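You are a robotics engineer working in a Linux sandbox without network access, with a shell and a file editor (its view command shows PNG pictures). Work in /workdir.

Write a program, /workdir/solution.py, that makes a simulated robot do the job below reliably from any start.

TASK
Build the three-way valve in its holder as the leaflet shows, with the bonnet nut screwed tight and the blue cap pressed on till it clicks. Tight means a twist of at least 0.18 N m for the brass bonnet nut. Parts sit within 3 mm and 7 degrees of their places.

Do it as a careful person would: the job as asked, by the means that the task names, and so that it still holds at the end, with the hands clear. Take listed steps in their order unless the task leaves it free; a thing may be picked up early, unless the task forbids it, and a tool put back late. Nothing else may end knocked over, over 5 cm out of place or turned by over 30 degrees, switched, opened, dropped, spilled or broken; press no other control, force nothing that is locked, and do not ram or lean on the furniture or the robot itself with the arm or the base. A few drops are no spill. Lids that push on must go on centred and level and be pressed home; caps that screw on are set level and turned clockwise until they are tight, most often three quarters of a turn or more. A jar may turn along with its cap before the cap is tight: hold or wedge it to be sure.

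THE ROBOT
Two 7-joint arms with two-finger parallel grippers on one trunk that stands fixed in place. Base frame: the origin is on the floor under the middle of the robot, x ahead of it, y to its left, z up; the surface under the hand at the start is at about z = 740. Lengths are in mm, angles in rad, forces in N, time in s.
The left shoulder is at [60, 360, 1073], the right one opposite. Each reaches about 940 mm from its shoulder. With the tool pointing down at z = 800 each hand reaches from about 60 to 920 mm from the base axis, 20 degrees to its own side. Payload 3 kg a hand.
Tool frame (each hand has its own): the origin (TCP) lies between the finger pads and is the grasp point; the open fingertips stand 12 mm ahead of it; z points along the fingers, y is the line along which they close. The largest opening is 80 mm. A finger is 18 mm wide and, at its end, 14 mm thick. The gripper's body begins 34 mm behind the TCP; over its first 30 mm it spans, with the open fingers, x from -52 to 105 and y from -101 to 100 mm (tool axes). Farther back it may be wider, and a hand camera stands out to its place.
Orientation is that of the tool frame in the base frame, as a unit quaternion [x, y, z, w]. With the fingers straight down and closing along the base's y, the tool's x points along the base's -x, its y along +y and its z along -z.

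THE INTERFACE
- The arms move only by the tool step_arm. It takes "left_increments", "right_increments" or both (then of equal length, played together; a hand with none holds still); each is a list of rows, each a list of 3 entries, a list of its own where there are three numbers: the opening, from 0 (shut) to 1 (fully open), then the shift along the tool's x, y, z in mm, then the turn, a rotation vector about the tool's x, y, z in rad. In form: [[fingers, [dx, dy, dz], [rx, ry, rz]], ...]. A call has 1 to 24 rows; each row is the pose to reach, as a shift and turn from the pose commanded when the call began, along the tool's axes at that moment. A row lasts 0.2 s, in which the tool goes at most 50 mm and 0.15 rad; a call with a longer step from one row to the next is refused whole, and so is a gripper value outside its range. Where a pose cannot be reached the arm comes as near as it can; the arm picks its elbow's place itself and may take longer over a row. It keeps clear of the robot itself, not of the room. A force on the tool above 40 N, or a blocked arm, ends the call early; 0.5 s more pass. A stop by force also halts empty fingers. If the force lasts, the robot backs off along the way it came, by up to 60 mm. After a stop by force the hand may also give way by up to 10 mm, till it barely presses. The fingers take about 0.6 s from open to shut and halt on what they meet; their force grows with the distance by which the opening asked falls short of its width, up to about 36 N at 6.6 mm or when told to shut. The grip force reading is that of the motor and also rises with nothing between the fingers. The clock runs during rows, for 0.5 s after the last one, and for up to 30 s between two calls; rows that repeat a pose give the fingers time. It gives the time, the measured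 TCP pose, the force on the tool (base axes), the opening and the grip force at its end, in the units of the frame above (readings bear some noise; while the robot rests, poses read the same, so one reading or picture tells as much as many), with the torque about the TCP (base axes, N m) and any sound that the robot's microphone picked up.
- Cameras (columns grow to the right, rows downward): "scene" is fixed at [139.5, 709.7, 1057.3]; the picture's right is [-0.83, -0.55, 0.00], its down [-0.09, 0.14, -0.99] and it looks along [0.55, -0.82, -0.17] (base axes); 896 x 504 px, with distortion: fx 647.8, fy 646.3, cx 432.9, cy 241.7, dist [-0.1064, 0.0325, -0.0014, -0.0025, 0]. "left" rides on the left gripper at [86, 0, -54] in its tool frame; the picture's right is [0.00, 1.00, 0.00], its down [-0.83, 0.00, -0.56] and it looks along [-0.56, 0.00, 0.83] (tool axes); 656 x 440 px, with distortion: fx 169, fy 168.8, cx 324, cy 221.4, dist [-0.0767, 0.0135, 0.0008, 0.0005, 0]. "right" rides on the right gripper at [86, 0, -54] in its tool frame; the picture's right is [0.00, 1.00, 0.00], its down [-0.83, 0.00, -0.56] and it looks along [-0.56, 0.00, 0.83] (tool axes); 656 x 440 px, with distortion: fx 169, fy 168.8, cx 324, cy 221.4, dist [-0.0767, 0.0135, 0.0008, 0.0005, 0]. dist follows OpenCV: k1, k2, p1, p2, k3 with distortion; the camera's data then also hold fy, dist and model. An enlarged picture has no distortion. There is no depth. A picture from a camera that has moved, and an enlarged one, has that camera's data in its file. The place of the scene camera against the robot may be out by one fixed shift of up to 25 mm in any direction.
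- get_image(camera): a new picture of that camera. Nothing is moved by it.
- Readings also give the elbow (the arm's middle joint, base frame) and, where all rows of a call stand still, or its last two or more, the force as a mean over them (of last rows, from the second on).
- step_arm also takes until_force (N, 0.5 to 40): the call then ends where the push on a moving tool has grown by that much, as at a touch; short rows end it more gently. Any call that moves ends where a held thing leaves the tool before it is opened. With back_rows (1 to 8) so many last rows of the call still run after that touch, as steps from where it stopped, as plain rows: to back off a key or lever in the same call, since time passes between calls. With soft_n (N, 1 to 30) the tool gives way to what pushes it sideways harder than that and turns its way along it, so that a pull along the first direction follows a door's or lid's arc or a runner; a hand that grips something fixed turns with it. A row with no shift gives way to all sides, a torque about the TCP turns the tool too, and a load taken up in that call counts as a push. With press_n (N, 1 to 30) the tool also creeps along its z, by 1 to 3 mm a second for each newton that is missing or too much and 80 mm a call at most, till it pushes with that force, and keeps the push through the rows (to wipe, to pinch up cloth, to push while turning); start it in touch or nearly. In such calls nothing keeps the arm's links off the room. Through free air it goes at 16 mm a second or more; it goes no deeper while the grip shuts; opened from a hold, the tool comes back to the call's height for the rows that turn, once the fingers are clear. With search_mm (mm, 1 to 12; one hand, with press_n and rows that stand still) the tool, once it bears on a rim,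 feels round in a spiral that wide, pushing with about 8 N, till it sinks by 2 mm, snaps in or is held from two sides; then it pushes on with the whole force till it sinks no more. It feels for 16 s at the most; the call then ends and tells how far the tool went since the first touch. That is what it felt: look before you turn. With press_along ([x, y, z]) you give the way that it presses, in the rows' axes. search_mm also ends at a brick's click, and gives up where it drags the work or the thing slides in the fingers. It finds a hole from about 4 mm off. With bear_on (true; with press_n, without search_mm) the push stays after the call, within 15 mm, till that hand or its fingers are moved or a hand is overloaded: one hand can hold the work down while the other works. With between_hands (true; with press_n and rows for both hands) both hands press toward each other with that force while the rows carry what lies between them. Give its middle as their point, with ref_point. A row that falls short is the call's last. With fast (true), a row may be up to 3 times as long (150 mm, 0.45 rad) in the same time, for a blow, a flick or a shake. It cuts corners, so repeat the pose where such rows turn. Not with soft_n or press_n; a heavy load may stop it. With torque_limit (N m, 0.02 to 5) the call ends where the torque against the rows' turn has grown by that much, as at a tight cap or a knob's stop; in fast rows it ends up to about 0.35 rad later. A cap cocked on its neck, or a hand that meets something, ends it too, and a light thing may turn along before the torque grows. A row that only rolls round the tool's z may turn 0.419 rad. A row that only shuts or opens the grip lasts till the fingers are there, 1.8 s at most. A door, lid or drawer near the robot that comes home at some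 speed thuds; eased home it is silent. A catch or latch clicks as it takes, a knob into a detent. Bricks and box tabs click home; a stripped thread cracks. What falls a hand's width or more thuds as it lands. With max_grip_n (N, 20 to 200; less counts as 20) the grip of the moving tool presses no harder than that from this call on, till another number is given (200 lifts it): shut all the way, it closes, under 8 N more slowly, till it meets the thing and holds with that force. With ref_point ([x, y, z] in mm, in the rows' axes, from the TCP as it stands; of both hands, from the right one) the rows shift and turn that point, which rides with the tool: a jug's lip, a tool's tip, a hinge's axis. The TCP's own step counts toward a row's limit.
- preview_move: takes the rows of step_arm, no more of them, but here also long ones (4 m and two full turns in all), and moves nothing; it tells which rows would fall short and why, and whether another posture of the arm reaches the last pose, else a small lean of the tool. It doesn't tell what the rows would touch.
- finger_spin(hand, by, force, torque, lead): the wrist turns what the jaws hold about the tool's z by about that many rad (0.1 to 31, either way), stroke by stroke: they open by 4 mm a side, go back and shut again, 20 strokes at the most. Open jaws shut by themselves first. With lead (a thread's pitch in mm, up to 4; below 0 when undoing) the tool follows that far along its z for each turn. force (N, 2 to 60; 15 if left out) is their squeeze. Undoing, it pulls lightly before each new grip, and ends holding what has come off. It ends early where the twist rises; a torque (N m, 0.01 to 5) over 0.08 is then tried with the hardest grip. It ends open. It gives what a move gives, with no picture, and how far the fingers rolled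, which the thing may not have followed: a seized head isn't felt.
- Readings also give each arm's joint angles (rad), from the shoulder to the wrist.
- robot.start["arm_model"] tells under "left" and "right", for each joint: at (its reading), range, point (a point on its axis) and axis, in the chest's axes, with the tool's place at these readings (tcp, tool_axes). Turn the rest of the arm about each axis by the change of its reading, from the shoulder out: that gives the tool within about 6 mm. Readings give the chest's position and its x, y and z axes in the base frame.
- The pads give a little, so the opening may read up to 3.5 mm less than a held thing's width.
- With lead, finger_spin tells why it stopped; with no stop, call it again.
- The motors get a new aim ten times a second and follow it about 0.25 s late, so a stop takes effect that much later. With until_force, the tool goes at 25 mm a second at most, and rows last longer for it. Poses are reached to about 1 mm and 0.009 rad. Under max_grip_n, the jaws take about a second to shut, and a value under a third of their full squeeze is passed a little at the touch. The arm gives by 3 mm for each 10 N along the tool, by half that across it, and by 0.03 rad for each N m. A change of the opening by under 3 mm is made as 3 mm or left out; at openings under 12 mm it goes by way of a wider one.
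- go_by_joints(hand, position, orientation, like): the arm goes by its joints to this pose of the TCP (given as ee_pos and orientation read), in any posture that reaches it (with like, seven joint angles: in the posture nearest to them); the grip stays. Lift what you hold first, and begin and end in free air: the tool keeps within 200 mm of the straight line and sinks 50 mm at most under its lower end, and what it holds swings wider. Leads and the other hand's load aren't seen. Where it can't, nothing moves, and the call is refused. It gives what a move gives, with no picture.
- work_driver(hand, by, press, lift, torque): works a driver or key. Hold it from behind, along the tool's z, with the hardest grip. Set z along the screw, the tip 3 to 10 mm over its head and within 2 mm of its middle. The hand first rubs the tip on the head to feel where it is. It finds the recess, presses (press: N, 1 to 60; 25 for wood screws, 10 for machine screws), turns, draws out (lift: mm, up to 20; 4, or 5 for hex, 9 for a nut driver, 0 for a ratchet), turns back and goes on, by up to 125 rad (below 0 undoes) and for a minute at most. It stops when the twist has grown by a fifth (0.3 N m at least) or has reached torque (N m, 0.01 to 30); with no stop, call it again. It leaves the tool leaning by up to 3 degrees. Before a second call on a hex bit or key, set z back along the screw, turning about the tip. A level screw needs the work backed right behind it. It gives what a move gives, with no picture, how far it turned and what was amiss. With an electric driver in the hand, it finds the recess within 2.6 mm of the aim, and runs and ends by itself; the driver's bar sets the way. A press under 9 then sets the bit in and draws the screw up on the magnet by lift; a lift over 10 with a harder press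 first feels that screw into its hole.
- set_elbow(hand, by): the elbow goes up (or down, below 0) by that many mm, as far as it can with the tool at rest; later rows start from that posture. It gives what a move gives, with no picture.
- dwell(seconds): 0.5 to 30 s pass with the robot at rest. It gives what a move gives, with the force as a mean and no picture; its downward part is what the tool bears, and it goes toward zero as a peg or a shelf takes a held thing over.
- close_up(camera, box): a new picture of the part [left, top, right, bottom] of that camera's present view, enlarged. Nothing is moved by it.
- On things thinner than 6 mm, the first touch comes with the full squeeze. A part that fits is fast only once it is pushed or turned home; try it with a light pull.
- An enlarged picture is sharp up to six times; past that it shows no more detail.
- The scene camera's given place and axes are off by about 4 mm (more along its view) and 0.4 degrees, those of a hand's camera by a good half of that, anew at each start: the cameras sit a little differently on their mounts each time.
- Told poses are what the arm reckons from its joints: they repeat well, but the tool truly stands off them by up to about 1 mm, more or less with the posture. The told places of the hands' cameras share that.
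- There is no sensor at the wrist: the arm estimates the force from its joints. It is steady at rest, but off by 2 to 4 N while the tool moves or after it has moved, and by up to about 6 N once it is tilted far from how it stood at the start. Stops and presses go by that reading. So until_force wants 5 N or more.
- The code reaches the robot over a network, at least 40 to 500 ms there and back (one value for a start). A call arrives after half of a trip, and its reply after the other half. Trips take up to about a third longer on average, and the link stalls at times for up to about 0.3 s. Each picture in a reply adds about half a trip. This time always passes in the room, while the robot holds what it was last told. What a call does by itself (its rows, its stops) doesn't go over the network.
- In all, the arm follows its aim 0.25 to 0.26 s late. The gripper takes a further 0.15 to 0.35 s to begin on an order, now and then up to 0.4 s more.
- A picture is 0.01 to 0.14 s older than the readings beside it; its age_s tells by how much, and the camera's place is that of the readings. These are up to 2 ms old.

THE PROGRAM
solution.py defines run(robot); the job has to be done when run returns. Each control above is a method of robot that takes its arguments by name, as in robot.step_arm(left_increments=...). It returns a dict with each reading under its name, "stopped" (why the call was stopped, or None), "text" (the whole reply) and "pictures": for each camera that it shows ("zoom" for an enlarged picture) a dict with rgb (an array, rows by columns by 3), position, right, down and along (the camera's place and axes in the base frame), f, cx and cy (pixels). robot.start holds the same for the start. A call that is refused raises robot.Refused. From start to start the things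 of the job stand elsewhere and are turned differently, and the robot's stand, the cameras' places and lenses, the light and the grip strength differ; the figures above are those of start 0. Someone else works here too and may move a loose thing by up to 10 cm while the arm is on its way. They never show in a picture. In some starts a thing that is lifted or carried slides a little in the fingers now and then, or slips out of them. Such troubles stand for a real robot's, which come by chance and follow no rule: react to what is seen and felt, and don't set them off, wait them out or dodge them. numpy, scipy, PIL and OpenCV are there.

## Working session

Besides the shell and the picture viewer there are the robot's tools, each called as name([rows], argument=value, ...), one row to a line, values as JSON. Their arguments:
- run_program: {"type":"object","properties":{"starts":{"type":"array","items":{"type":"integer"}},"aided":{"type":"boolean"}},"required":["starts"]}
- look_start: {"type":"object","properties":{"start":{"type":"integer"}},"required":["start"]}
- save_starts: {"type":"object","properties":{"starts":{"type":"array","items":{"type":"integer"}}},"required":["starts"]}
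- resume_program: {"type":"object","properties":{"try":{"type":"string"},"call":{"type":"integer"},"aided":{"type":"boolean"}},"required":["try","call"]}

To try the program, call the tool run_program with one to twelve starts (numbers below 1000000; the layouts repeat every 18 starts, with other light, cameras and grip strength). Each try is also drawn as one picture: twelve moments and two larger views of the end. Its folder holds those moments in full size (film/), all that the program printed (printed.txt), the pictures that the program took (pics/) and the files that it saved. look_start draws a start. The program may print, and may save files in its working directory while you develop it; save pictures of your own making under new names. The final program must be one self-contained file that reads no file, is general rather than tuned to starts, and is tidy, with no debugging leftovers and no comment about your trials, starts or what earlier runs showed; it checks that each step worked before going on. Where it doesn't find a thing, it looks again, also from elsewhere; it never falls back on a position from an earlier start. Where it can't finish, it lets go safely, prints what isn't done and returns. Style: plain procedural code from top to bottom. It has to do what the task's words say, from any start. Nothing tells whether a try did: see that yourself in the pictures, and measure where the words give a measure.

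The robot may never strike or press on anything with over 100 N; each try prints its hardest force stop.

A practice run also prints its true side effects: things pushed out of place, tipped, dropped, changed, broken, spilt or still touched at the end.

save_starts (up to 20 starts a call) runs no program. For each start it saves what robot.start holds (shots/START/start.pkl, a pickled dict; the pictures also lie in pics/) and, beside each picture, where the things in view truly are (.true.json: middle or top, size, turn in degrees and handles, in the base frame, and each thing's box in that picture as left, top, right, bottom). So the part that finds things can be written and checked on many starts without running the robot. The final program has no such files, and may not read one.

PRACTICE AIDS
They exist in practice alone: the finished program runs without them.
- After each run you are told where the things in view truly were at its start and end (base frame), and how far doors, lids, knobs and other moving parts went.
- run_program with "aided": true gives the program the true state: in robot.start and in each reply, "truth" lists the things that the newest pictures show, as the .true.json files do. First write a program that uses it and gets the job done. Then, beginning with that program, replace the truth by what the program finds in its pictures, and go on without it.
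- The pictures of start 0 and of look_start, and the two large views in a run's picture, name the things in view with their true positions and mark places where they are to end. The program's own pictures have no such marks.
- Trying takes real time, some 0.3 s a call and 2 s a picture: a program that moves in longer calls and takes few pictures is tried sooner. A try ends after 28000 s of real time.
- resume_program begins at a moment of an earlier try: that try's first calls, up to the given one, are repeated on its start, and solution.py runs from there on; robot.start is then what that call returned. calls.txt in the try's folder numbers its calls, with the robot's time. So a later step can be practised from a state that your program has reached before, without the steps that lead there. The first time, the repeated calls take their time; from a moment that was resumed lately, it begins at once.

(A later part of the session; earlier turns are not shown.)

```bash
cd /workdir && cat src/10_const.py src/20_fit.py
```

```text
"""Builds the three-way valve in its holder.

The hand cameras are calibrated on the fingers, and all things are located by fitting solid models to the
edges in the pictures. Each part is measured on the table, in the hand and in its place.
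Lengths are in mm, angles in rad, forces in N; poses are 4 x 4 matrices.
"""
import cv2
import numpy as np
from scipy import ndimage
from scipy.spatial.transform import Rotation

TABLE = 740.0
EDGE_CONTRAST = 0.03
PORTS = (0, -np.pi / 2, np.pi)
ORDER = ("body", "stem", "packing", "gland", "nut", "dust", "handle", "cap")
KEYED = ("body", "stem", "handle")

# The map of the table: its cells' size and middles.
CELL = 2.0
MAP_X, MAP_Y = np.meshgrid(np.arange(200, 1100, CELL), np.arange(-650, 650, CELL), indexing="ij")
MAP_CELLS = np.dstack([MAP_X, MAP_Y, np.full(MAP_X.shape, TABLE)])

TABLE_COLOUR = [(-0.11, 0.11), (-0.08, 0.08), (-1.2, 0.7)]

# For each thing, the largest first: its turn of symmetry, its radius, the height of its most telling face, and the
# ranges of its colour against that of the table (log green/red, log green/blue, log brightness).
LOOKS = {
    "holder": (2 * np.pi, 60, 15, [(-0.4, -0.1), (-0.3, 0.0), (-3, 3)]),
    "stand": (np.pi / 2, 28, 14, [(-0.35, -0.17), (-0.16, 0.02), (0.05, 3)]),
    "body": (2 * np.pi, 26, 20, [(-0.7, -0.15), (0.12, 0.65), (-3, 3)]),
    "stem": (np.pi / 2, 9, 22, [(-0.35, -0.12), (-0.2, 0.02), (-0.3, 3)]),
    "nut": (np.pi / 3, 18, 18, [(-0.6, -0.18), (-0.15, 0.65), (-3, 3)]),
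    "handle": (np.pi, 14, 9, [(-3, -0.65), (-0.3, 0.25), (-3, 3)]),
    "gland": (0, 13, 10, [(-0.32, -0.12), (-0.3, -0.08), (-3, 0.05)]),
    "dust": (0, 12, 7, [(-0.7, -0.25), (0.6, 3), (-3, 3)]),
    "packing": (0, 10, 7, [(-0.35, -0.17), (-0.16, 0.02), (-0.1, 3)]),
    "cap": (0, 9, 9, [(-0.15, 1), (-3, -0.4), (-3, 3)]),
}
MIRRORING = {"stem": 0.7}

HANDS = ("left", "right")
SIDE = {"left": 1, "right": -1}
PARKING = {"left": (380, 430, 1000), "right": (380, -410, 1000)}
DOWN = np.diag([-1.0, 1.0, -1.0])
UPPER_ARM, FOREARM, REACH = 326.6, 392.8, 710.0
TILTS = np.radians([0, 8, 14, 20, 25, 30, 34, -14, -24, -32, -40, -49])
RESTING_TILTS = np.radians(np.arange(-52, 51, 2))

# The hand camera: its place and pitch in the tool frame, and the lens of its full picture.
CAMERA_PLACE, CAMERA_PITCH = (85.3, 0, -55), np.radians(34.25)
LENS_F, LENS_CENTRE, LENS_BEND, PICTURE = 169.0, np.array([324, 221.4]), (-0.0767, 0.0135), np.array([656, 440])
SURVEY_BOXES = ([130, 0, 330, 135], [318, 0, 518, 135], [130, 130, 330, 265], [318, 130, 518, 265])

# Edges of a fingertip in the tool frame, with y counted outward from the pad's face.
FINGER_LINES = np.array([[[7.24, 1.5, 10.37], [7.39, 8.0, 10.42]], [[8.68, 9.43, -5.2], [8.56, 9.48, 9.01]],
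                         [[8.63, 14.37, -4.51], [8.55, 14.34, 8.02]], [[-8.62, 0.79, -5.91], [-8.67, 7.29, -6.06]],
                         [[8.0, 8.04, -6.22], [-8.0, 8.03, -6.25]]])

# For each part: the height over its foot that the pads' ends grip, and the good grips, each as the turn of the
# hand against the part (in degrees) and the width there.
GRIPS = {
    "body": (35.0, [(angle, 28.0) for angle in range(30, 360, 60)]),
    "stem": (60.7, [(angle, 7.0) for angle in range(0, 360, 90)]),
    "packing": (7.0, [(angle, 19.2) for angle in range(0, 360, 10)]),
    "gland": (8.5, [(angle, 26.0) for angle in range(0, 360, 10)]),
    "nut": (13.0, [(angle, 34.0) for angle in range(30, 360, 60)]),
    "dust": (5.2, [(angle, 24.0) for angle in range(0, 360, 10)]),
    "handle": (5.2, [(end + angle, 22.0) for end in (0, 180) for angle in range(-33, 34, 11)] + [(90, 56.0), (270, 56.0)]),
    "cap": (5.2, [(angle, 18.0) for angle in range(0, 360, 10)]),
}

# For each part that has fallen over: the bars that can be gripped across, each as a point, its axis and its width.
BARS = {
    "body": [((0, 0, 43), 2, 28), ((0, -30, 12), 1, 23.6), ((30, 0, 12), 0, 23.6), ((-30, 0, 12), 0, 23.6)],
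    "stem": [((0, 0, 42), 2, 10), ((0, 0, 12), 2, 19.2)],
    "packing": [((0, 0, 4), 2, 19.2)],
    "gland": [((0, 0, 8), 2, 26)],
    "nut": [((0, 0, 11), 2, 39)],
    "dust": [((0, 0, 4), 2, 24)],
    "handle": [((0, 0, 10), 2, 55)],
    "cap": [((0, 0, 5), 2, 18)],
}
SKEWS = np.radians([0, 20, -20, 40, -40])

# The ways in which a part can rest other than upright: its turn about its axis and how far it is tipped, in degrees.
TUMBLES = {
    "body": [(-90, 90), (45, 122), (135, 122), (90, 133), (0, 133), (180, 133), (0, 180)],
    "stem": [(0, 90), (45, 90)],
    "packing": [(0, 90)],
    "gland": [(0, 180), (0, 90)],
    "nut": [(0, 180), (0, 90)],
    "dust": [(0, 90)],
    "handle": [(0, 180), (90, 154), (75, 90), (105, 90)],
    "cap": [(0, 180), (0, 90)],
}

# The height of each part's foot over the holder's when it is in its place, and the part's own height.
SEATS = {"body": 30.8, "stem": 47.6, "packing": 71.3, "gland": 79, "nut": 72.8, "dust": 95, "handle": 103, "cap": 115.6}
HEIGHTS = {"holder": 30, "stand": 14, "body": 51, "stem": 76, "packing": 8, "gland": 12, "nut": 22, "dust": 8,
           "handle": 16, "cap": 12}
MIDDLES = {"body": (0, -6, 19)}
NUT_TWIST = 0.4
# ---------------------------------------------------------------- poses

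def unit(v):
    return v / np.linalg.norm(v, axis=-1, keepdims=True)


def turn(vector):
    return Rotation.from_rotvec(np.asarray(vector, float)).as_matrix()


def pose_of(position=(0, 0, 0), axes=None):
    pose = np.eye(4)
    pose[:3, 3] = position
    if axes is not None:
        pose[:3, :3] = axes
    return pose


def upright(x, y, z, yaw=0.0):
    return pose_of((x, y, z), turn([0, 0, yaw]))


def shifted(pose, shift):
    """The pose moved along the axes of the frame that it is given in."""
    return pose_of(shift) @ pose


def carry(pose, points):
    return np.asarray(points, float) @ pose[:3, :3].T + pose[:3, 3]


def wrap(angle, period=2 * np.pi):
    return (angle + period / 2) % period - period / 2


def yaw_of(pose):
    return np.arctan2(pose[1, 0] - pose[0, 1], pose[0, 0] + pose[1, 1])


def heading_of(vector):
    return np.arctan2(vector[1], vector[0])


def angle_between(one, other):
    return Rotation.from_matrix(one[:3, :3] @ other[:3, :3].T).magnitude()


def lean_of(pose):
    return np.arccos(np.clip(pose[2, 2], -1, 1))


# ---------------------------------------------------------------- solid models

def solid(profile, sides=None, pose=None, hole=False):
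    """Round about z, with (radius, z) as its profile; or a prism whose sides stand out by the profile."""
    return {"profile": np.array(profile, float), "sides": sides, "hole": hole,
            "pose": np.eye(4) if pose is None else pose}


def polygon(distances, phase=0.0):
    angles = phase + 2 * np.pi * np.arange(len(distances)) / len(distances)
    return np.stack([np.cos(angles), np.sin(angles)], 1), np.array(distances, float)


def block(x, y, z, chamfer=0.0):
    """A box over the given ranges, with its top edges chamfered."""
    profile = [(0, z[0]), (0, z[1] - chamfer)] + ([(-chamfer, z[1])] if chamfer else [])
    return solid(profile, polygon([x[1], y[1], -x[0], -y[0]]))


def plate(corners, thickness):
    """A flat piece across y, with these (x, z) corners counterclockwise."""
    corners = np.array(corners, float)
    normals = unit(np.roll(corners, -1, 0) - corners) @ [[0, -1], [1, 0]]
    return solid([(0, -thickness / 2), (0, thickness / 2)], (normals, (normals * corners).sum(1)),
                 pose_of(axes=turn([np.pi / 2, 0, 0])))


def placed(model, pose):
    return [dict(part, pose=pose @ part["pose"]) for part in model]


def inside(model, points, slack=0.15):
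    flat = points.reshape(-1, 3).T.astype(np.float32)
    filled, hollow = np.zeros((2, flat.shape[1]), bool)
    for part in model:
        back = np.linalg.inv(part["pose"]).astype(np.float32)
        radii, heights = part["profile"].T
        give = -slack if part["hole"] else slack
        z = back[2, :3] @ flat + back[2, 3]
        level = np.flatnonzero((z > heights[0] + give) & (z < heights[-1] - give))
        across = back[:2, :3] @ flat[:, level] + back[:2, 3:]
        if part["sides"] is None:
            out = np.sqrt((across * across).sum(0))
        else:
            out = (part["sides"][0] @ across - part["sides"][1][:, None]).max(0, initial=-99)
        (hollow if part["hole"] else filled)[level[out < np.interp(z[level], heights, radii) - give]] = True
    return (filled & ~hollow).reshape(points.shape[:-1])


def solid_edges(part, eye, spacing):
    """Points and directions along the rims, corners and contours of one solid, in its own frame."""
    lines, points, tangents = [], [], []
    profile = part["profile"]
    if part["sides"] is None:
        for radius, z in profile:
            angles = np.linspace(0, 2 * np.pi, max(8, int(2 * np.pi * radius / spacing)), endpoint=False)
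            points.append(np.stack([radius * np.cos(angles), radius * np.sin(angles), 0 * angles + z], 1))
            tangents.append(np.stack([-np.sin(angles), np.cos(angles), 0 * angles], 1))
        for (r0, z0), (r1, z1) in zip(profile[:-1], profile[1:]):
            if z1 - z0 < 0.5 or part["hole"]:
                continue
            cosine = (r0 + (r1 - r0) / (z1 - z0) * (eye[2] - z0)) / max(np.hypot(eye[0], eye[1]), 1e-6)
            if abs(cosine) < 1:
                for angle in np.arctan2(eye[1], eye[0]) + np.array([-1, 1]) * np.arccos(cosine):
                    c, s = np.cos(angle), np.sin(angle)
                    lines.append(([r0 * c, r0 * s, z0], [r1 * c, r1 * s, z1]))
    else:
        normals, distances = part["sides"]
        pairs = np.stack([normals, np.roll(normals, -1, 0)], 1)
        loops = []
        for grown, z in profile:
            offsets = np.stack([distances, np.roll(distances, -1)], 1) + grown
            corners = np.linalg.solve(pairs, offsets[..., None])[..., 0]
            loops.append(np.column_stack([corners, np.full(len(corners), z)]))
            lines += zip(loops[-1], np.roll(loops[-1], -1, 0))
        for lower, upper in zip(loops[:-1], loops[1:]):
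            lines += zip(lower, upper)
    line_points, line_tangents = along_lines(lines, spacing)
    return np.vstack(points + [line_points]), np.vstack(tangents + [line_tangents])


def along_lines(lines, spacing):
    points, tangents = [np.zeros((0, 3))], [np.zeros((0, 3))]
    for start, end in np.array(lines, float):
        count = int(np.linalg.norm(end - start) / spacing)
        if count:
            points.append(start + np.outer((np.arange(count) + 0.5) / count, end - start))
            tangents.append(np.tile(unit(end - start), (count, 1)))
    return np.vstack(points), np.vstack(tangents)


def hidden(model, points, eye):
    steps = np.cumsum(np.linspace(0.3, 2.7, 60))
    return inside(model, points[:, None] + steps[:, None] * unit(eye - points)[:, None]).any(1)


def visible_edges(model, pose, view, spacing):
    """The edges of a model that a view shows, in the model's frame."""
    back = np.linalg.inv(pose)
    eye = carry(back, view["pose"][:3, 3])
    points, tangents = [], []
    for part in model:
        p, t = solid_edges(part, carry(np.linalg.inv(part["pose"]), eye), spacing)
        points.append(carry(part["pose"], p))
        tangents.append(t @ part["pose"][:3, :3].T)
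    points, tangents = np.vstack(points), np.vstack(tangents)
    shown = in_picture(view, project(view, carry(pose, points)), 3)
    points, tangents = points[shown], tangents[shown]
    shown = ~hidden(model, points, eye)
    for cover in view["covers"]:
        shown &= ~hidden(placed(cover, back), points, eye)
    return points[shown], tangents[shown]


# ---------------------------------------------------------------- pictures

def project(view, points):
    local = carry(np.linalg.inv(view["pose"]), points)
    return view["f"] * local[..., :2] / np.maximum(local[..., 2:], 1.0) + view["centre"]


def in_picture(view, pixels, margin=0):
    return ((pixels > margin) & (pixels < np.array(view["image"].shape[1::-1]) - 1 - margin)).all(-1)


def sample(image, pixels):
    flat = pixels.reshape(-1, 2).astype(np.float32)
    grid = np.pad(flat, ((0, -len(flat) % 1024 + 1024), (0, 0))).reshape(-1, 1024, 2)
    values = cv2.remap(image, grid, None, cv2.INTER_LINEAR, borderMode=cv2.BORDER_REPLICATE)
    return values.reshape((-1,) + image.shape[2:])[:len(flat)].reshape(pixels.shape[:-1] + image.shape[2:])


def projected_edges(view, pose, points, tangents):
    """Pixels and picture normals of model edges."""
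    pixels = project(view, carry(pose, points))
    along = unit(project(view, carry(pose, points + 0.05 * tangents)) - pixels + 1e-9)
    return pixels, np.stack([-along[..., 1], along[..., 0]], -1)


def nearest_edges(view, pixels, normals, reach):
    """How far along each normal the picture has an edge, and a weight that is 0 where it has none."""
    offsets = np.arange(-reach - 1.5, reach + 1.6, 0.5)
    along = np.stack([normals[:, 1], -normals[:, 0]], 1)
    line = pixels[:, None] + offsets[:, None] * normals[:, None]
    colours = sum(sample(view["image"], line + k * along[:, None]) for k in (-1.5, 0, 1.5)) / 3
    change = np.linalg.norm(colours[:, 4:] - colours[:, :-4], axis=-1)
    level = colours[:, 2:-2].mean(-1)
    before, here, after = change[:, :-2], change[:, 1:-1], change[:, 2:]
    offsets = offsets[3:-3]
    contrast = here / (level[:, 1:-1] + 40)
    peak = (here >= before) & (here > after) & (contrast > EDGE_CONTRAST)
    strength = np.minimum(contrast / (4 * EDGE_CONTRAST), 1)
    best = (peak * np.sqrt(contrast) * np.exp(-(offsets / reach) ** 2)).argmax(1)
    pick = (np.arange(len(pixels)), best)
    fine = 0.25 * (before[pick] - after[pick]) / np.minimum(before[pick] - 2 * here[pick] + after[pick], -1e-6)
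    return offsets[best] + fine * peak[pick], strength[pick] * peak[pick]


def fit_edges(views, edges, pose, spread, reaches, prior=None):
    """Moves a pose till the edges lie on those of the pictures.

    edges(view, pose) gives the model's points and directions; spread holds how far the shifts and turns
    (along the frame's axes) may leave the prior. Returns the pose and the share of edges that were found.
    """
    prior = pose if prior is None else prior
    stiffness = 1 / np.maximum(spread, 1e-6) ** 2
    for number, reach in enumerate(reaches):
        if number % 3 == 0:
            shapes = [edges(view, pose) for view in views]
        slopes, gaps, weights = [np.zeros((0, 6))], [np.zeros(0)], [np.zeros(0)]
        for view, (points, tangents) in zip(views, shapes):
            if not len(points):
                continue
            pixels, normals = projected_edges(view, pose, points, tangents)
            gap, weight = nearest_edges(view, pixels, normals, reach)
            spots = carry(pose, points)
            slope = np.stack([((project(view, spots + 0.01 * axis) - pixels) * normals).sum(1) / 0.01
                              for axis in np.eye(3)], 1)
            slopes.append(np.hstack([slope, np.cross(spots - pose[:3, 3], slope)]))
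            gaps.append(gap)
            weights.append(weight)
        slope, gap, weight = np.vstack(slopes), np.concatenate(gaps), np.concatenate(weights)
        if len(gap) < 10:
            return pose, 0.0
        off = np.r_[pose[:3, 3] - prior[:3, 3], Rotation.from_matrix(pose[:3, :3] @ prior[:3, :3].T).as_rotvec()]
        step = np.zeros(6)
        for width in (0.6 * reach, 0.4 * reach, 0.25 * reach):
            trust = 0.1 * weight / (1 + ((gap - slope @ step) / max(width, 0.5)) ** 2) ** 2
            step = np.linalg.solve(slope.T @ (trust[:, None] * slope) + np.diag(stiffness),
                                   slope.T @ (trust * gap) - stiffness * off)
        pose = pose_of(pose[:3, 3] + step[:3], turn(step[3:]) @ pose[:3, :3])
    return pose, float(np.mean((weight > 0) & (np.abs(gap - slope @ step) < 1.0)))


def edge_field(view, blur):
    """The direction of the picture's edges as a doubled angle, spread over so many pixels."""
    blur = max(1, int(round(blur)))
    if blur not in view["fields"]:
        image = view["image"]
        gx, gy = (cv2.Sobel(image, cv2.CV_32F, dx, 1 - dx) / 4 for dx in (1, 0))
        xx, yy, xy = (gx * gx).sum(2), (gy * gy).sum(2), (gx * gy).sum(2)
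        floor = (3 * EDGE_CONTRAST * (image.mean(2) + 40)) ** 2
        field = np.dstack([xx - yy, 2 * xy]) / (xx + yy + floor)[..., None]
        view["fields"][blur] = cv2.GaussianBlur(field, (0, 0), blur) * np.hypot(blur, 1.5) / 1.5
    return view["fields"][blur]


def scan_edges(views, edges, pose, shifts, tolerance):
    """How well the edges match the pictures, from 0 to about 1, at each of these shifts of a pose."""
    total, count = np.zeros(len(shifts)), 0
    for view in views:
        points, tangents = edges(view, pose)
        if len(points) < 8:
            continue
        _, normals = projected_edges(view, pose, points, tangents)
        doubled = np.stack([normals[:, 0] ** 2 - normals[:, 1] ** 2, 2 * normals[:, 0] * normals[:, 1]], 1)
        pixels = project(view, carry(pose, points) + shifts[:, None])
        field = edge_field(view, tolerance * pixels_per_mm(view, pose[:3, 3]))
        match = np.minimum((sample(field, pixels) * doubled).sum(-1), 1.0) * in_picture(view, pixels)
        total += match.sum(1)
        count += len(points)
    return total / max(count, 1)


def pixels_per_mm(view, point):
    return view["f"] / max(carry(np.linalg.inv(view["pose"]), point)[2], 30.0)


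def grid(step, x, y, z=0.0):
    ranges = [step * np.arange(-int(r / step), int(r / step) + 1) for r in (x, y, z)]
    return np.stack(np.meshgrid(*ranges), -1).reshape(-1, 3)
```

```bash
cd /workdir && cat src/25_models.py src/30_find.py src/40_robot.py
```

```text
# ---------------------------------------------------------------- the things

def port_axis(azimuth, height):
    return upright(0, 0, height, azimuth) @ pose_of(axes=turn([0, np.pi / 2, 0]))


def ring(radius, bottom, top):
    return [solid([(radius, bottom + 0.3), (radius, top - 0.5), (radius - 0.5, top)]),
            solid([(5.3, 0), (5.3, top - 0.8), (6.1, top)], hole=True)]


def holder_model():
    model = [block((-70, 70), (-52, 52), (0, 11.7)), block((-46, 46), (-42, 26), (11.7, 30))]
    for side in (-1, 1):
        for x, y in (((12.4, 32), (-32, -12.4)), ((14.1, 34), (12.4, 24))):
            model.append(block(sorted(side * np.array(x)), y, (30, 44.5), 2.4))
    return model


def body_model():
    model = [solid([(13.8, 0.5), (13.8, 28)]), solid([(0, 28), (0, 35.2), (-0.8, 36)], polygon([13.75] * 6)),
             solid([(12.5, 36), (12.5, 39.2)]), solid([(14, 39.2), (14, 48.6), (12.2, 50.5)]),
             solid([(9.9, 20), (9.9, 49.8), (10.6, 50.5)], hole=True)]
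    for azimuth in PORTS:
        axis = port_axis(azimuth, 12)
        model += [solid([(10.6, 8), (10.6, 24.4)], pose=axis), solid([(11.8, 24.4), (11.8, 36), (9.9, 38)], pose=axis),
                  solid([(7.6, 25), (7.6, 38)], pose=axis, hole=True)]
    return model


def stem_model():
    return [solid([(9.6, 0.5), (9.6, 23), (9, 23.6)]), solid([(5, 23.6), (5, 53.6), (4.2, 54.5)]),
            solid([(0, 54.5), (0, 65.4), (-0.9, 66.3)], polygon([3.5] * 4)),
            solid([(2.3, 66.3), (2.3, 72), (2.8, 73), (2.8, 74.5), (1.7, 76)])]


def handle_model():
    wing = [plate([(9, 0.3), (26.5, 0.3), (28.2, 12.5), (26.2, 15.7), (19, 15.7), (9, 8.4)], 5.4)]
    hub = [solid([(11, 0.3), (11, 11.4), (10.4, 12)]), solid([(0, 0), (0, 12)], polygon([3.8] * 4), hole=True)]
    return hub + wing + placed(wing, upright(0, 0, 0, np.pi))


MODELS = {
    "holder": holder_model(),
    "stand": [block((-26, 26), (-26, 26), (0, 14)), solid([(10.3, 2), (10.3, 14)], hole=True)],
    "body": body_model(),
    "stem": stem_model(),
    "packing": ring(9.6, 0, 8),
    "gland": ring(13, 4, 12) + [solid([(9.5, 0), (9.5, 4.3)])],
    "nut": [solid([(0, 0), (0, 20.3), (-1.7, 22)], polygon([17] * 6)),
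            solid([(14.4, 0), (14.4, 18)], hole=True), solid([(5.6, 17), (5.6, 22)], hole=True)],
    "dust": ring(12, 0, 8),
    "handle": handle_model(),
    "cap": [solid([(9, 0), (9, 9.7), (7.5, 12)]), solid([(3.7, 0), (2.9, 0.9), (2.9, 9)], hole=True)],
}
PIECES = {name: [carry(part["pose"], solid_edges(part, np.array([0, 0, 999]), 1.5)[0]) for part in model]
          for name, model in MODELS.items()}
OUTLINES = {name: np.vstack(pieces) for name, pieces in PIECES.items()}


def middle(name, pose):
    return carry(pose, MIDDLES.get(name, [0, 0, HEIGHTS[name] / 2]))


def rest_poses(name, tumble, point):
    """The poses of a thing that rests in one way with its middle over a point, at all turns that differ."""
    spin, tip = np.radians(tumble)
    pose = pose_of(axes=turn([0, tip, 0]) @ turn([0, 0, spin]))
    pose[:3, 3] = -middle(name, pose) * [1, 1, 0] - [0, 0, carry(pose, OUTLINES[name])[:, 2].min() if tip else 0]
    period = LOOKS[name][0] if tumble[1] % 180 == 0 else 2 * np.pi
    return [upright(*point, yaw) @ pose for yaw in np.arange(0, max(period - 1e-3, 1e-3), np.radians(10))]
# ---------------------------------------------------------------- finding things

def tones(view):
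    """The picture's colours against that of the table."""
    if "tones" not in view:
        logs = np.log(view["image"] + 6)
        both = np.dstack([logs[..., 1] - logs[..., 0], logs[..., 1] - logs[..., 2], logs.mean(2)])
        spots = both[::4, ::4].reshape(-1, 3)
        green = spots[(spots[:, 0] > 0.17) & (spots[:, 0] < 0.5) & (spots[:, 1] > 0.02) & (spots[:, 1] < 0.25)]
        view["tones"] = both - (np.median(green, 0) if len(green) > 200 else np.array([0.29, 0.12, 4.6], np.float32))
    return view["tones"]


def coloured(view, ranges):
    low, high = np.array(ranges, float).T
    return cv2.inRange(tones(view), low, high).astype(np.float32) / 255


def cells_near(point, radius):
    return np.hypot(MAP_X - point[0], MAP_Y - point[1]) < radius


def on_map(views, ranges, height):
    """For each view, which cells of the map it shows at this height, and which of them have the colour."""
    for view in views:
        pixels = project(view, MAP_CELLS + [0, 0, height])
        shown = in_picture(view, pixels)
        yield shown, shown * cv2.remap(coloured(view, ranges), pixels.astype(np.float32), None, cv2.INTER_LINEAR)


def bare_table(views):
    bare = np.any([green > 0.5 for _, green in on_map(views, TABLE_COLOUR, 0)], 0)
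    return ndimage.binary_opening(bare, np.ones((3, 3)))


def wider_than(cells, size, margin=0):
    """Those of the cells that belong to a patch of at least this size (mm)."""
    count = 2 * int(size / CELL / 2) + 1
    return ndimage.maximum_filter(ndimage.minimum_filter(cells, count, mode="nearest"), count + 2 * int(margin / CELL))


def furniture_heights(bare):
    """The heights of large things: the leaflet rises steeply from its near edge, and a wall may end the table."""
    large = wider_than(~np.pad(bare, 80, "edge"), 70)
    labels, _ = ndimage.label(large)
    areas = np.bincount(labels.ravel()) * CELL ** 2
    large = (large & (areas[labels] > 35000))[80:-80, 80:-80] & (np.cumsum(bare, 0) > 20)
    depth = np.cumsum(large, 0) * CELL
    heights = large * np.minimum(5 + 2 * ndimage.maximum_filter1d(depth, 41, 1), 270)
    return np.where(bare.sum(0) < 20, 270, heights)


def open_table(bare, furniture):
    """The cells where loose things can be."""
    closed = ndimage.minimum_filter(ndimage.maximum_filter(bare, 25), 25, mode="constant")
    return ndimage.minimum_filter(ndimage.binary_fill_holes(closed) & (furniture == 0), 9)


def colour_peaks(views, name, allowed, count):
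    """The likeliest places of a thing by its colour and size, each with the middle of its patch of colour."""
    _, radius, height, ranges = LOOKS[name]
    seen, hits = 0, 0
    for (shown, tinted), (_, green) in zip(on_map(views, ranges, height), on_map(views, TABLE_COLOUR, height)):
        larger = wider_than(ndimage.maximum_filter(shown & (green < 0.5), 3), 3 * radius + 15, 2)
        seen, hits = seen + (shown & ~larger), hits + tinted * ~larger
    share = (hits / np.maximum(seen, 1)).astype(np.float32)
    blurred = [cv2.GaussianBlur(share, (0, 0), k * radius / CELL) for k in (0.6, 1.3)]
    score = (blurred[0] - blurred[1]) * allowed
    peaks = np.flatnonzero((score == ndimage.maximum_filter(score, int(2 * radius / CELL))) & (score > 0.04))
    places = MAP_CELLS.reshape(-1, 3)[peaks[np.argsort(-score.flat[peaks])][:count]]
    around = 0.75 * np.ptp(OUTLINES[name], axis=0).max()
    return [(place, np.average(MAP_CELLS, (0, 1), share * allowed * cells_near(place, around) + 1e-9))
            for place in places]


def model_edges(model, spacing):
    return lambda view, pose: visible_edges(model, pose, view, spacing)


def refine(views, model, pose, spread, reach, prior=None):
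    """Fits a model from a pose that is within about reach (mm) of the truth."""
    scale = np.mean([pixels_per_mm(view, pose[:3, 3]) for view in views])
    reaches = np.maximum(np.array([1, 0.8, 0.6, 0.4, 0.3, 0.2]) * reach * scale, 2)
    return fit_edges(views, model_edges(model, max(0.6, 3 / scale)), pose, np.array(spread, float), reaches, prior)


def best_match(views, model, poses, shifts, tolerance):
    scores = np.array([scan_edges(views, model_edges(model, 2 * tolerance), pose, shifts, tolerance)
                       for pose in poses])
    which, shift = np.unravel_index(scores.argmax(), scores.shape)
    return shifted(poses[which], shifts[shift])


def showing(views, point, count=3):
    """The sharpest of the views that show a point."""
    views = [view for view in views if in_picture(view, project(view, point), 12)]
    return sorted(views, key=lambda view: -pixels_per_mm(view, point))[:count]


def filling(views, name, pose):
    """How well a thing's outline is filled, up to 1: no table shows in it, and nothing of its colour around it."""
    scores = []
    for view in views:
        outside = np.ones(view["image"].shape[:2], np.uint8)
        for points in PIECES[name]:
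            cv2.fillConvexPoly(outside, cv2.convexHull(np.int32(project(view, carry(pose, points)) + 0.5)), 0)
        away = cv2.distanceTransform(outside, cv2.DIST_L2, 3) / pixels_per_mm(view, pose[:3, 3])
        gaps = coloured(view, TABLE_COLOUR)[away == 0] * (1 - MIRRORING.get(name, 0))
        spills = coloured(view, LOOKS[name][3])[(away > 1) & (away < 6)]
        scores.append(1 - gaps.mean() - spills.mean() if len(gaps) and len(spills) else 0)
    return np.mean(scores)


def match_resting(views, name, poses, span, tolerance):
    """The best fit of a thing that rests within a span (mm) of one of these poses, and its quality up to 1."""
    start = best_match(views, MODELS[name], poses, grid(tolerance, span, span), tolerance)
    rocking = 0 if abs(start[2, 2]) > 0.999 else 0.06
    spread = [9, 9, 0.5, rocking, rocking, 0.3 * (len(poses) > 1)]
    pose, share = refine(views, MODELS[name], start, spread, 2.3 * tolerance)
    return pose, (share + filling(views, name, pose)) / 2


def search(views, name, allowed):
    """The best match of a thing in these views, as a pose and its quality. It is looked for upright first."""
    _, radius, height, _ = LOOKS[name]
    peaks = colour_peaks(views, name, allowed, 6)
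    fits = [(None, 0.0)]
    for tumbles in ([(0, 0)], TUMBLES.get(name, [])):
        for peak, centre in peaks:
            near = showing(views, peak + [0, 0, height])
            for tumble in tumbles if near else []:
                point = centre if tumble[1] or name == "body" else peak
                span = 18 if name == "stem" and tumble[1] else min(3 + 0.45 * radius, 14)
                poses = rest_poses(name, tumble, point)
                fits.append(match_resting(near, name, poses, span, 0.6 + max(radius, span) / 30))
                if DEBUG and fits[-1][1] < .66: print('   ', name, tumble, point[:2], fits[-1][0][:3, 3].round(1), round(fits[-1][1], 2))
            if max(quality for _, quality in fits) > 0.66:
                return max(fits, key=lambda fit: fit[1])
    return max(fits, key=lambda fit: fit[1])
# ---------------------------------------------------------------- moving

class Trouble(Exception):
    """Something that keeps the job from going on."""


def tool_pose(position, yaw, tilt=0.0):
    """The hand pointing down; at yaw 0 its camera is toward the robot, and a tilt above 0 lowers the camera."""
    return pose_of(position, turn([0, 0, yaw]) @ DOWN @ turn([0, -tilt, 0]))


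def tool_yaw(pose):
    return np.arctan2(-pose[0, 1], pose[1, 1])


def other(hand):
    return "right" if hand == "left" else "left"


def shoulder(hand):
    return np.array([60.0, 360.0 * SIDE[hand], 1073.0])


def bearing(hand, pose):
    x, y, _ = carry(pose, [0, 0, -100]) - shoulder(hand)
    return np.arctan2(y, x)


def wrist_turn(hand, pose):
    """How far the last joint stands from the middle of its range."""
    return wrap(tool_yaw(pose) - bearing(hand, pose) + SIDE[hand] * np.pi / 4)


def wrist(hand, pose):
    """Where the wrist is, from the shoulder."""
    flange = carry(pose, [0, 0, -207]) - shoulder(hand)
    return flange - 88 * unit(flange - (flange @ pose[:3, 2]) * pose[:3, 2])


def stretch(hand, pose):
    return np.linalg.norm(wrist(hand, pose))


def wrist_bend(hand, pose):
    """By how much the tool points more steeply down than the forearm."""
    x, y, z = wrist(hand, pose)
    length = min(stretch(hand, pose), UPPER_ARM + FOREARM - 1)
    forearm = np.arccos((FOREARM ** 2 + length ** 2 - UPPER_ARM ** 2) / (2 * FOREARM * length)) + 0.21
    return np.arctan2(-pose[2, 2], pose[:2, 2] @ unit(np.array([x, y]))) - forearm - np.arctan2(-z, np.hypot(x, y))


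def reachable(hand, pose):
    """Whether an arm gets to a pose without turning its wrist over or coming near the other, parked one."""
    twist = abs(wrist_turn(hand, pose))
    apart = np.linalg.norm((carry(pose, [0, 0, -100]) - PARKING[other(hand)])[:2])
    return (230 < stretch(hand, pose) < REACH and apart > 300
            and twist < 2.55 and wrist_bend(hand, pose) > 0.3 * max(twist, 1) - 0.55)


def measured(rig, hand):
    reading = rig["reading"]
    return pose_of(reading[hand + "_ee_pos"], Rotation.from_quat(reading[hand + "_orientation"]).as_matrix())


def width(rig, hand):
    return rig["reading"][hand + "_width"]


def play(rig, hand, poses, **options):
    """Leads a hand through the poses, a row for each. Returns why it was stopped, or None."""
    for first in range(0, len(poses), 24):
        back = np.linalg.inv(rig["aim"][hand])
        steps = [back @ pose for pose in poses[first:first + 24]]
        rows = [[rig["opening"][hand] / 80, step[:3, 3].tolist(),
                 Rotation.from_matrix(step[:3, :3]).as_rotvec().tolist()] for step in steps]
        reading = rig["reading"] = rig["robot"].step_arm(**{hand + "_increments": rows}, **options)
        rig["aim"][hand] = rig["aim"][hand] @ steps[-1]
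        rig["heard"] += str(reading.get("heard", ""))
        if DEBUG: log_move(rig, hand, options)
        stopped = reading["stopped"] or ("out of reach" if "out of reach" in reading["text"] else None)
        if stopped or "press_n" in options:
            rig["aim"][hand] = shifted(measured(rig, hand), rig["offset"][hand])
        if rig["held"][hand] and (width(rig, hand) < 2 or "left the tool" in reading["text"]):
            name, rig["held"][hand] = rig["held"][hand][0], None
            raise Trouble(f"the {name} has slipped out of the hand")
        if stopped:
            return stopped
    return None


def path(hand, start, end, step):
    """Poses along a straight line, turning the way round that the wrist allows."""
    swing = wrist_turn(hand, end) + bearing(hand, end) - wrist_turn(hand, start) - bearing(hand, start)
    rest = Rotation.from_matrix(turn([0, 0, -swing]) @ end[:3, :3] @ start[:3, :3].T).as_rotvec()
    shift = end[:3, 3] - start[:3, 3]
    count = int(max(np.linalg.norm(shift) / step, (abs(swing) + np.linalg.norm(rest)) / 0.14)) + 1
    return [pose_of(start[:3, 3] + k * shift, turn([0, 0, k * swing]) @ turn(k * rest) @ start[:3, :3])
            for k in np.arange(1, count + 1) / count]


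def route(rig, hand, stations, step):
    poses = [rig["aim"][hand]]
    for station in stations:
        poses += path(hand, poses[-1], station, step) if not np.allclose(station, poses[-1]) else []
    return poses[1:] or poses


def move(rig, hand, *stations, step=35.0, settle=3):
    """Moves a hand through free air by way of these poses."""
    poses = route(rig, hand, stations, step)
    stopped = play(rig, hand, poses + poses[-1:] * settle)
    if stopped:
        raise Trouble(f"the {hand} arm was stopped on its way ({stopped})")


def feel(rig, hand, *stations, force, step=2.0):
    """Moves a hand slowly by way of these poses till it touches something. Tells whether it did."""
    return play(rig, hand, route(rig, hand, stations, step), until_force=force) is not None


def raise_elbow(rig, hand):
    """Keeps the forearm of a tilted hand off the table."""
    if rig["aim"][hand][2, 2] > -0.95:
        rig["reading"] = rig["robot"].set_elbow(hand=hand, by=120)
        if DEBUG: print('  elbow', rig['reading'][hand + '_joint angles'], (measured(rig, hand) - rig['aim'][hand])[:3, 3].round(1), extra(rig['reading']))


def at_height(pose, z):
    return shifted(pose, [0, 0, z - pose[2, 3]])


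def set_opening(rig, hand, opening, **options):
    rig["opening"][hand] = float(opening)
    play(rig, hand, [rig["aim"][hand]] * 3, **options)


# ---------------------------------------------------------------- looking

def camera_mount():
    c, s = np.cos(CAMERA_PITCH), np.sin(CAMERA_PITCH)
    return pose_of(CAMERA_PLACE, np.array([[0, 1, 0], [-c, 0, -s], [-s, 0, c]]).T)


def finger_model(opening):
    """The fingers in the tool frame, a little larger than they are."""
    return [block((-x, x), sorted(side * (opening / 2 + np.array(y))), z) for side in (-1, 1)
            for x, y, z in ((9.3, (-0.2, 15), (-8, 12.3)), (11, (3, 28), (-40, -8)))]


def picture(rig, hand, box):
    """An enlarged picture as a view. It also tells where the hand is more finely than the readings do."""
    shot = rig["robot"].close_up(camera=hand, box=[float(edge) for edge in box])["pictures"]["zoom"]
    axes = Rotation.from_matrix(np.stack([shot["right"], shot["down"], shot["along"]], 1)).as_matrix()
    tool = rig["aim"][hand] = pose_of(shot["position"], axes) @ np.linalg.inv(camera_mount())
    rig["offset"][hand] = (tool - measured(rig, hand))[:3, 3]
    view = {"pose": tool @ rig["mount"][hand], "f": shot["f"], "centre": np.array([shot["cx"], shot["cy"]]),
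            "image": cv2.GaussianBlur(shot["rgb"].astype(np.float32), (0, 0), 0.7), "fields": {},
            "tool": tool, "width": width(rig, hand), "covers": [placed(finger_model(width(rig, hand)), tool)]}
    if DEBUG: log_view(rig, hand, view, shot)
    return view


def look_at(rig, hand, point, radius):
    """A view that takes in a ball about a point."""
    local = carry(np.linalg.inv(rig["aim"][hand] @ rig["mount"][hand]), point)
    ball = local + radius * unit(grid(1, 1, 1, 1) + 1e-9)
    flat = ball[:, :2] / np.maximum(ball[:, 2:], 20)
    square = np.minimum((flat ** 2).sum(1, keepdims=True), 4)
    pixels = LENS_F * flat * (1 + LENS_BEND[0] * square + LENS_BEND[1] * square ** 2) + LENS_CENTRE
    size = PICTURE * np.clip((np.ptp(pixels, axis=0) / PICTURE).max(), 1 / 6, 0.6)
    corner = np.clip((pixels.min(0) + pixels.max(0) - size) / 2, 0, PICTURE - size)
    return picture(rig, hand, [*corner, *(corner + size)])


def finger_edges(view, pose):
    lines = np.concatenate([(FINGER_LINES + [0, view["width"] / 2, 0]) * [1, side, 1] for side in (-1, 1)])
    points, tangents = along_lines(lines, 0.6)
    shown = in_picture(view, project(view, carry(pose, points)), 3)
    return points[shown], tangents[shown]


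def calibrate(rig, hand):
    """Finds how a hand's camera sits on its mount from the pictures of its fingers."""
    views = []
    for opening, columns in ((8, [324]), (80, [235, 413])):
        set_opening(rig, hand, opening)
        set_opening(rig, hand, opening)
        views += [dict(picture(rig, hand, [u - 55, 252, u + 55, 326]), pose=camera_mount()) for u in columns]
    shifts = grid(0.8, 10, 6, 12)
    scores = scan_edges(views, finger_edges, np.eye(4), shifts, 0.5)
    fits = []
    for _ in range(4):
        best = shifts[scores.argmax()]
        scores[np.linalg.norm(shifts - best, axis=1) < 2.5] = -1
        fits.append(fit_edges(views, finger_edges, pose_of(best), np.array([9, 9, 9, 0.003, 0.003, 0.003]),
                              [8, 6, 4, 3, 2, 2]))
    fingers, share = max(fits, key=lambda fit: fit[1])
    if DEBUG: print('calib', hand, fingers[:3, 3].round(1), round(share, 2))
    rig["mount"][hand] = np.linalg.inv(fingers) @ camera_mount()
    return share > 0.6
```

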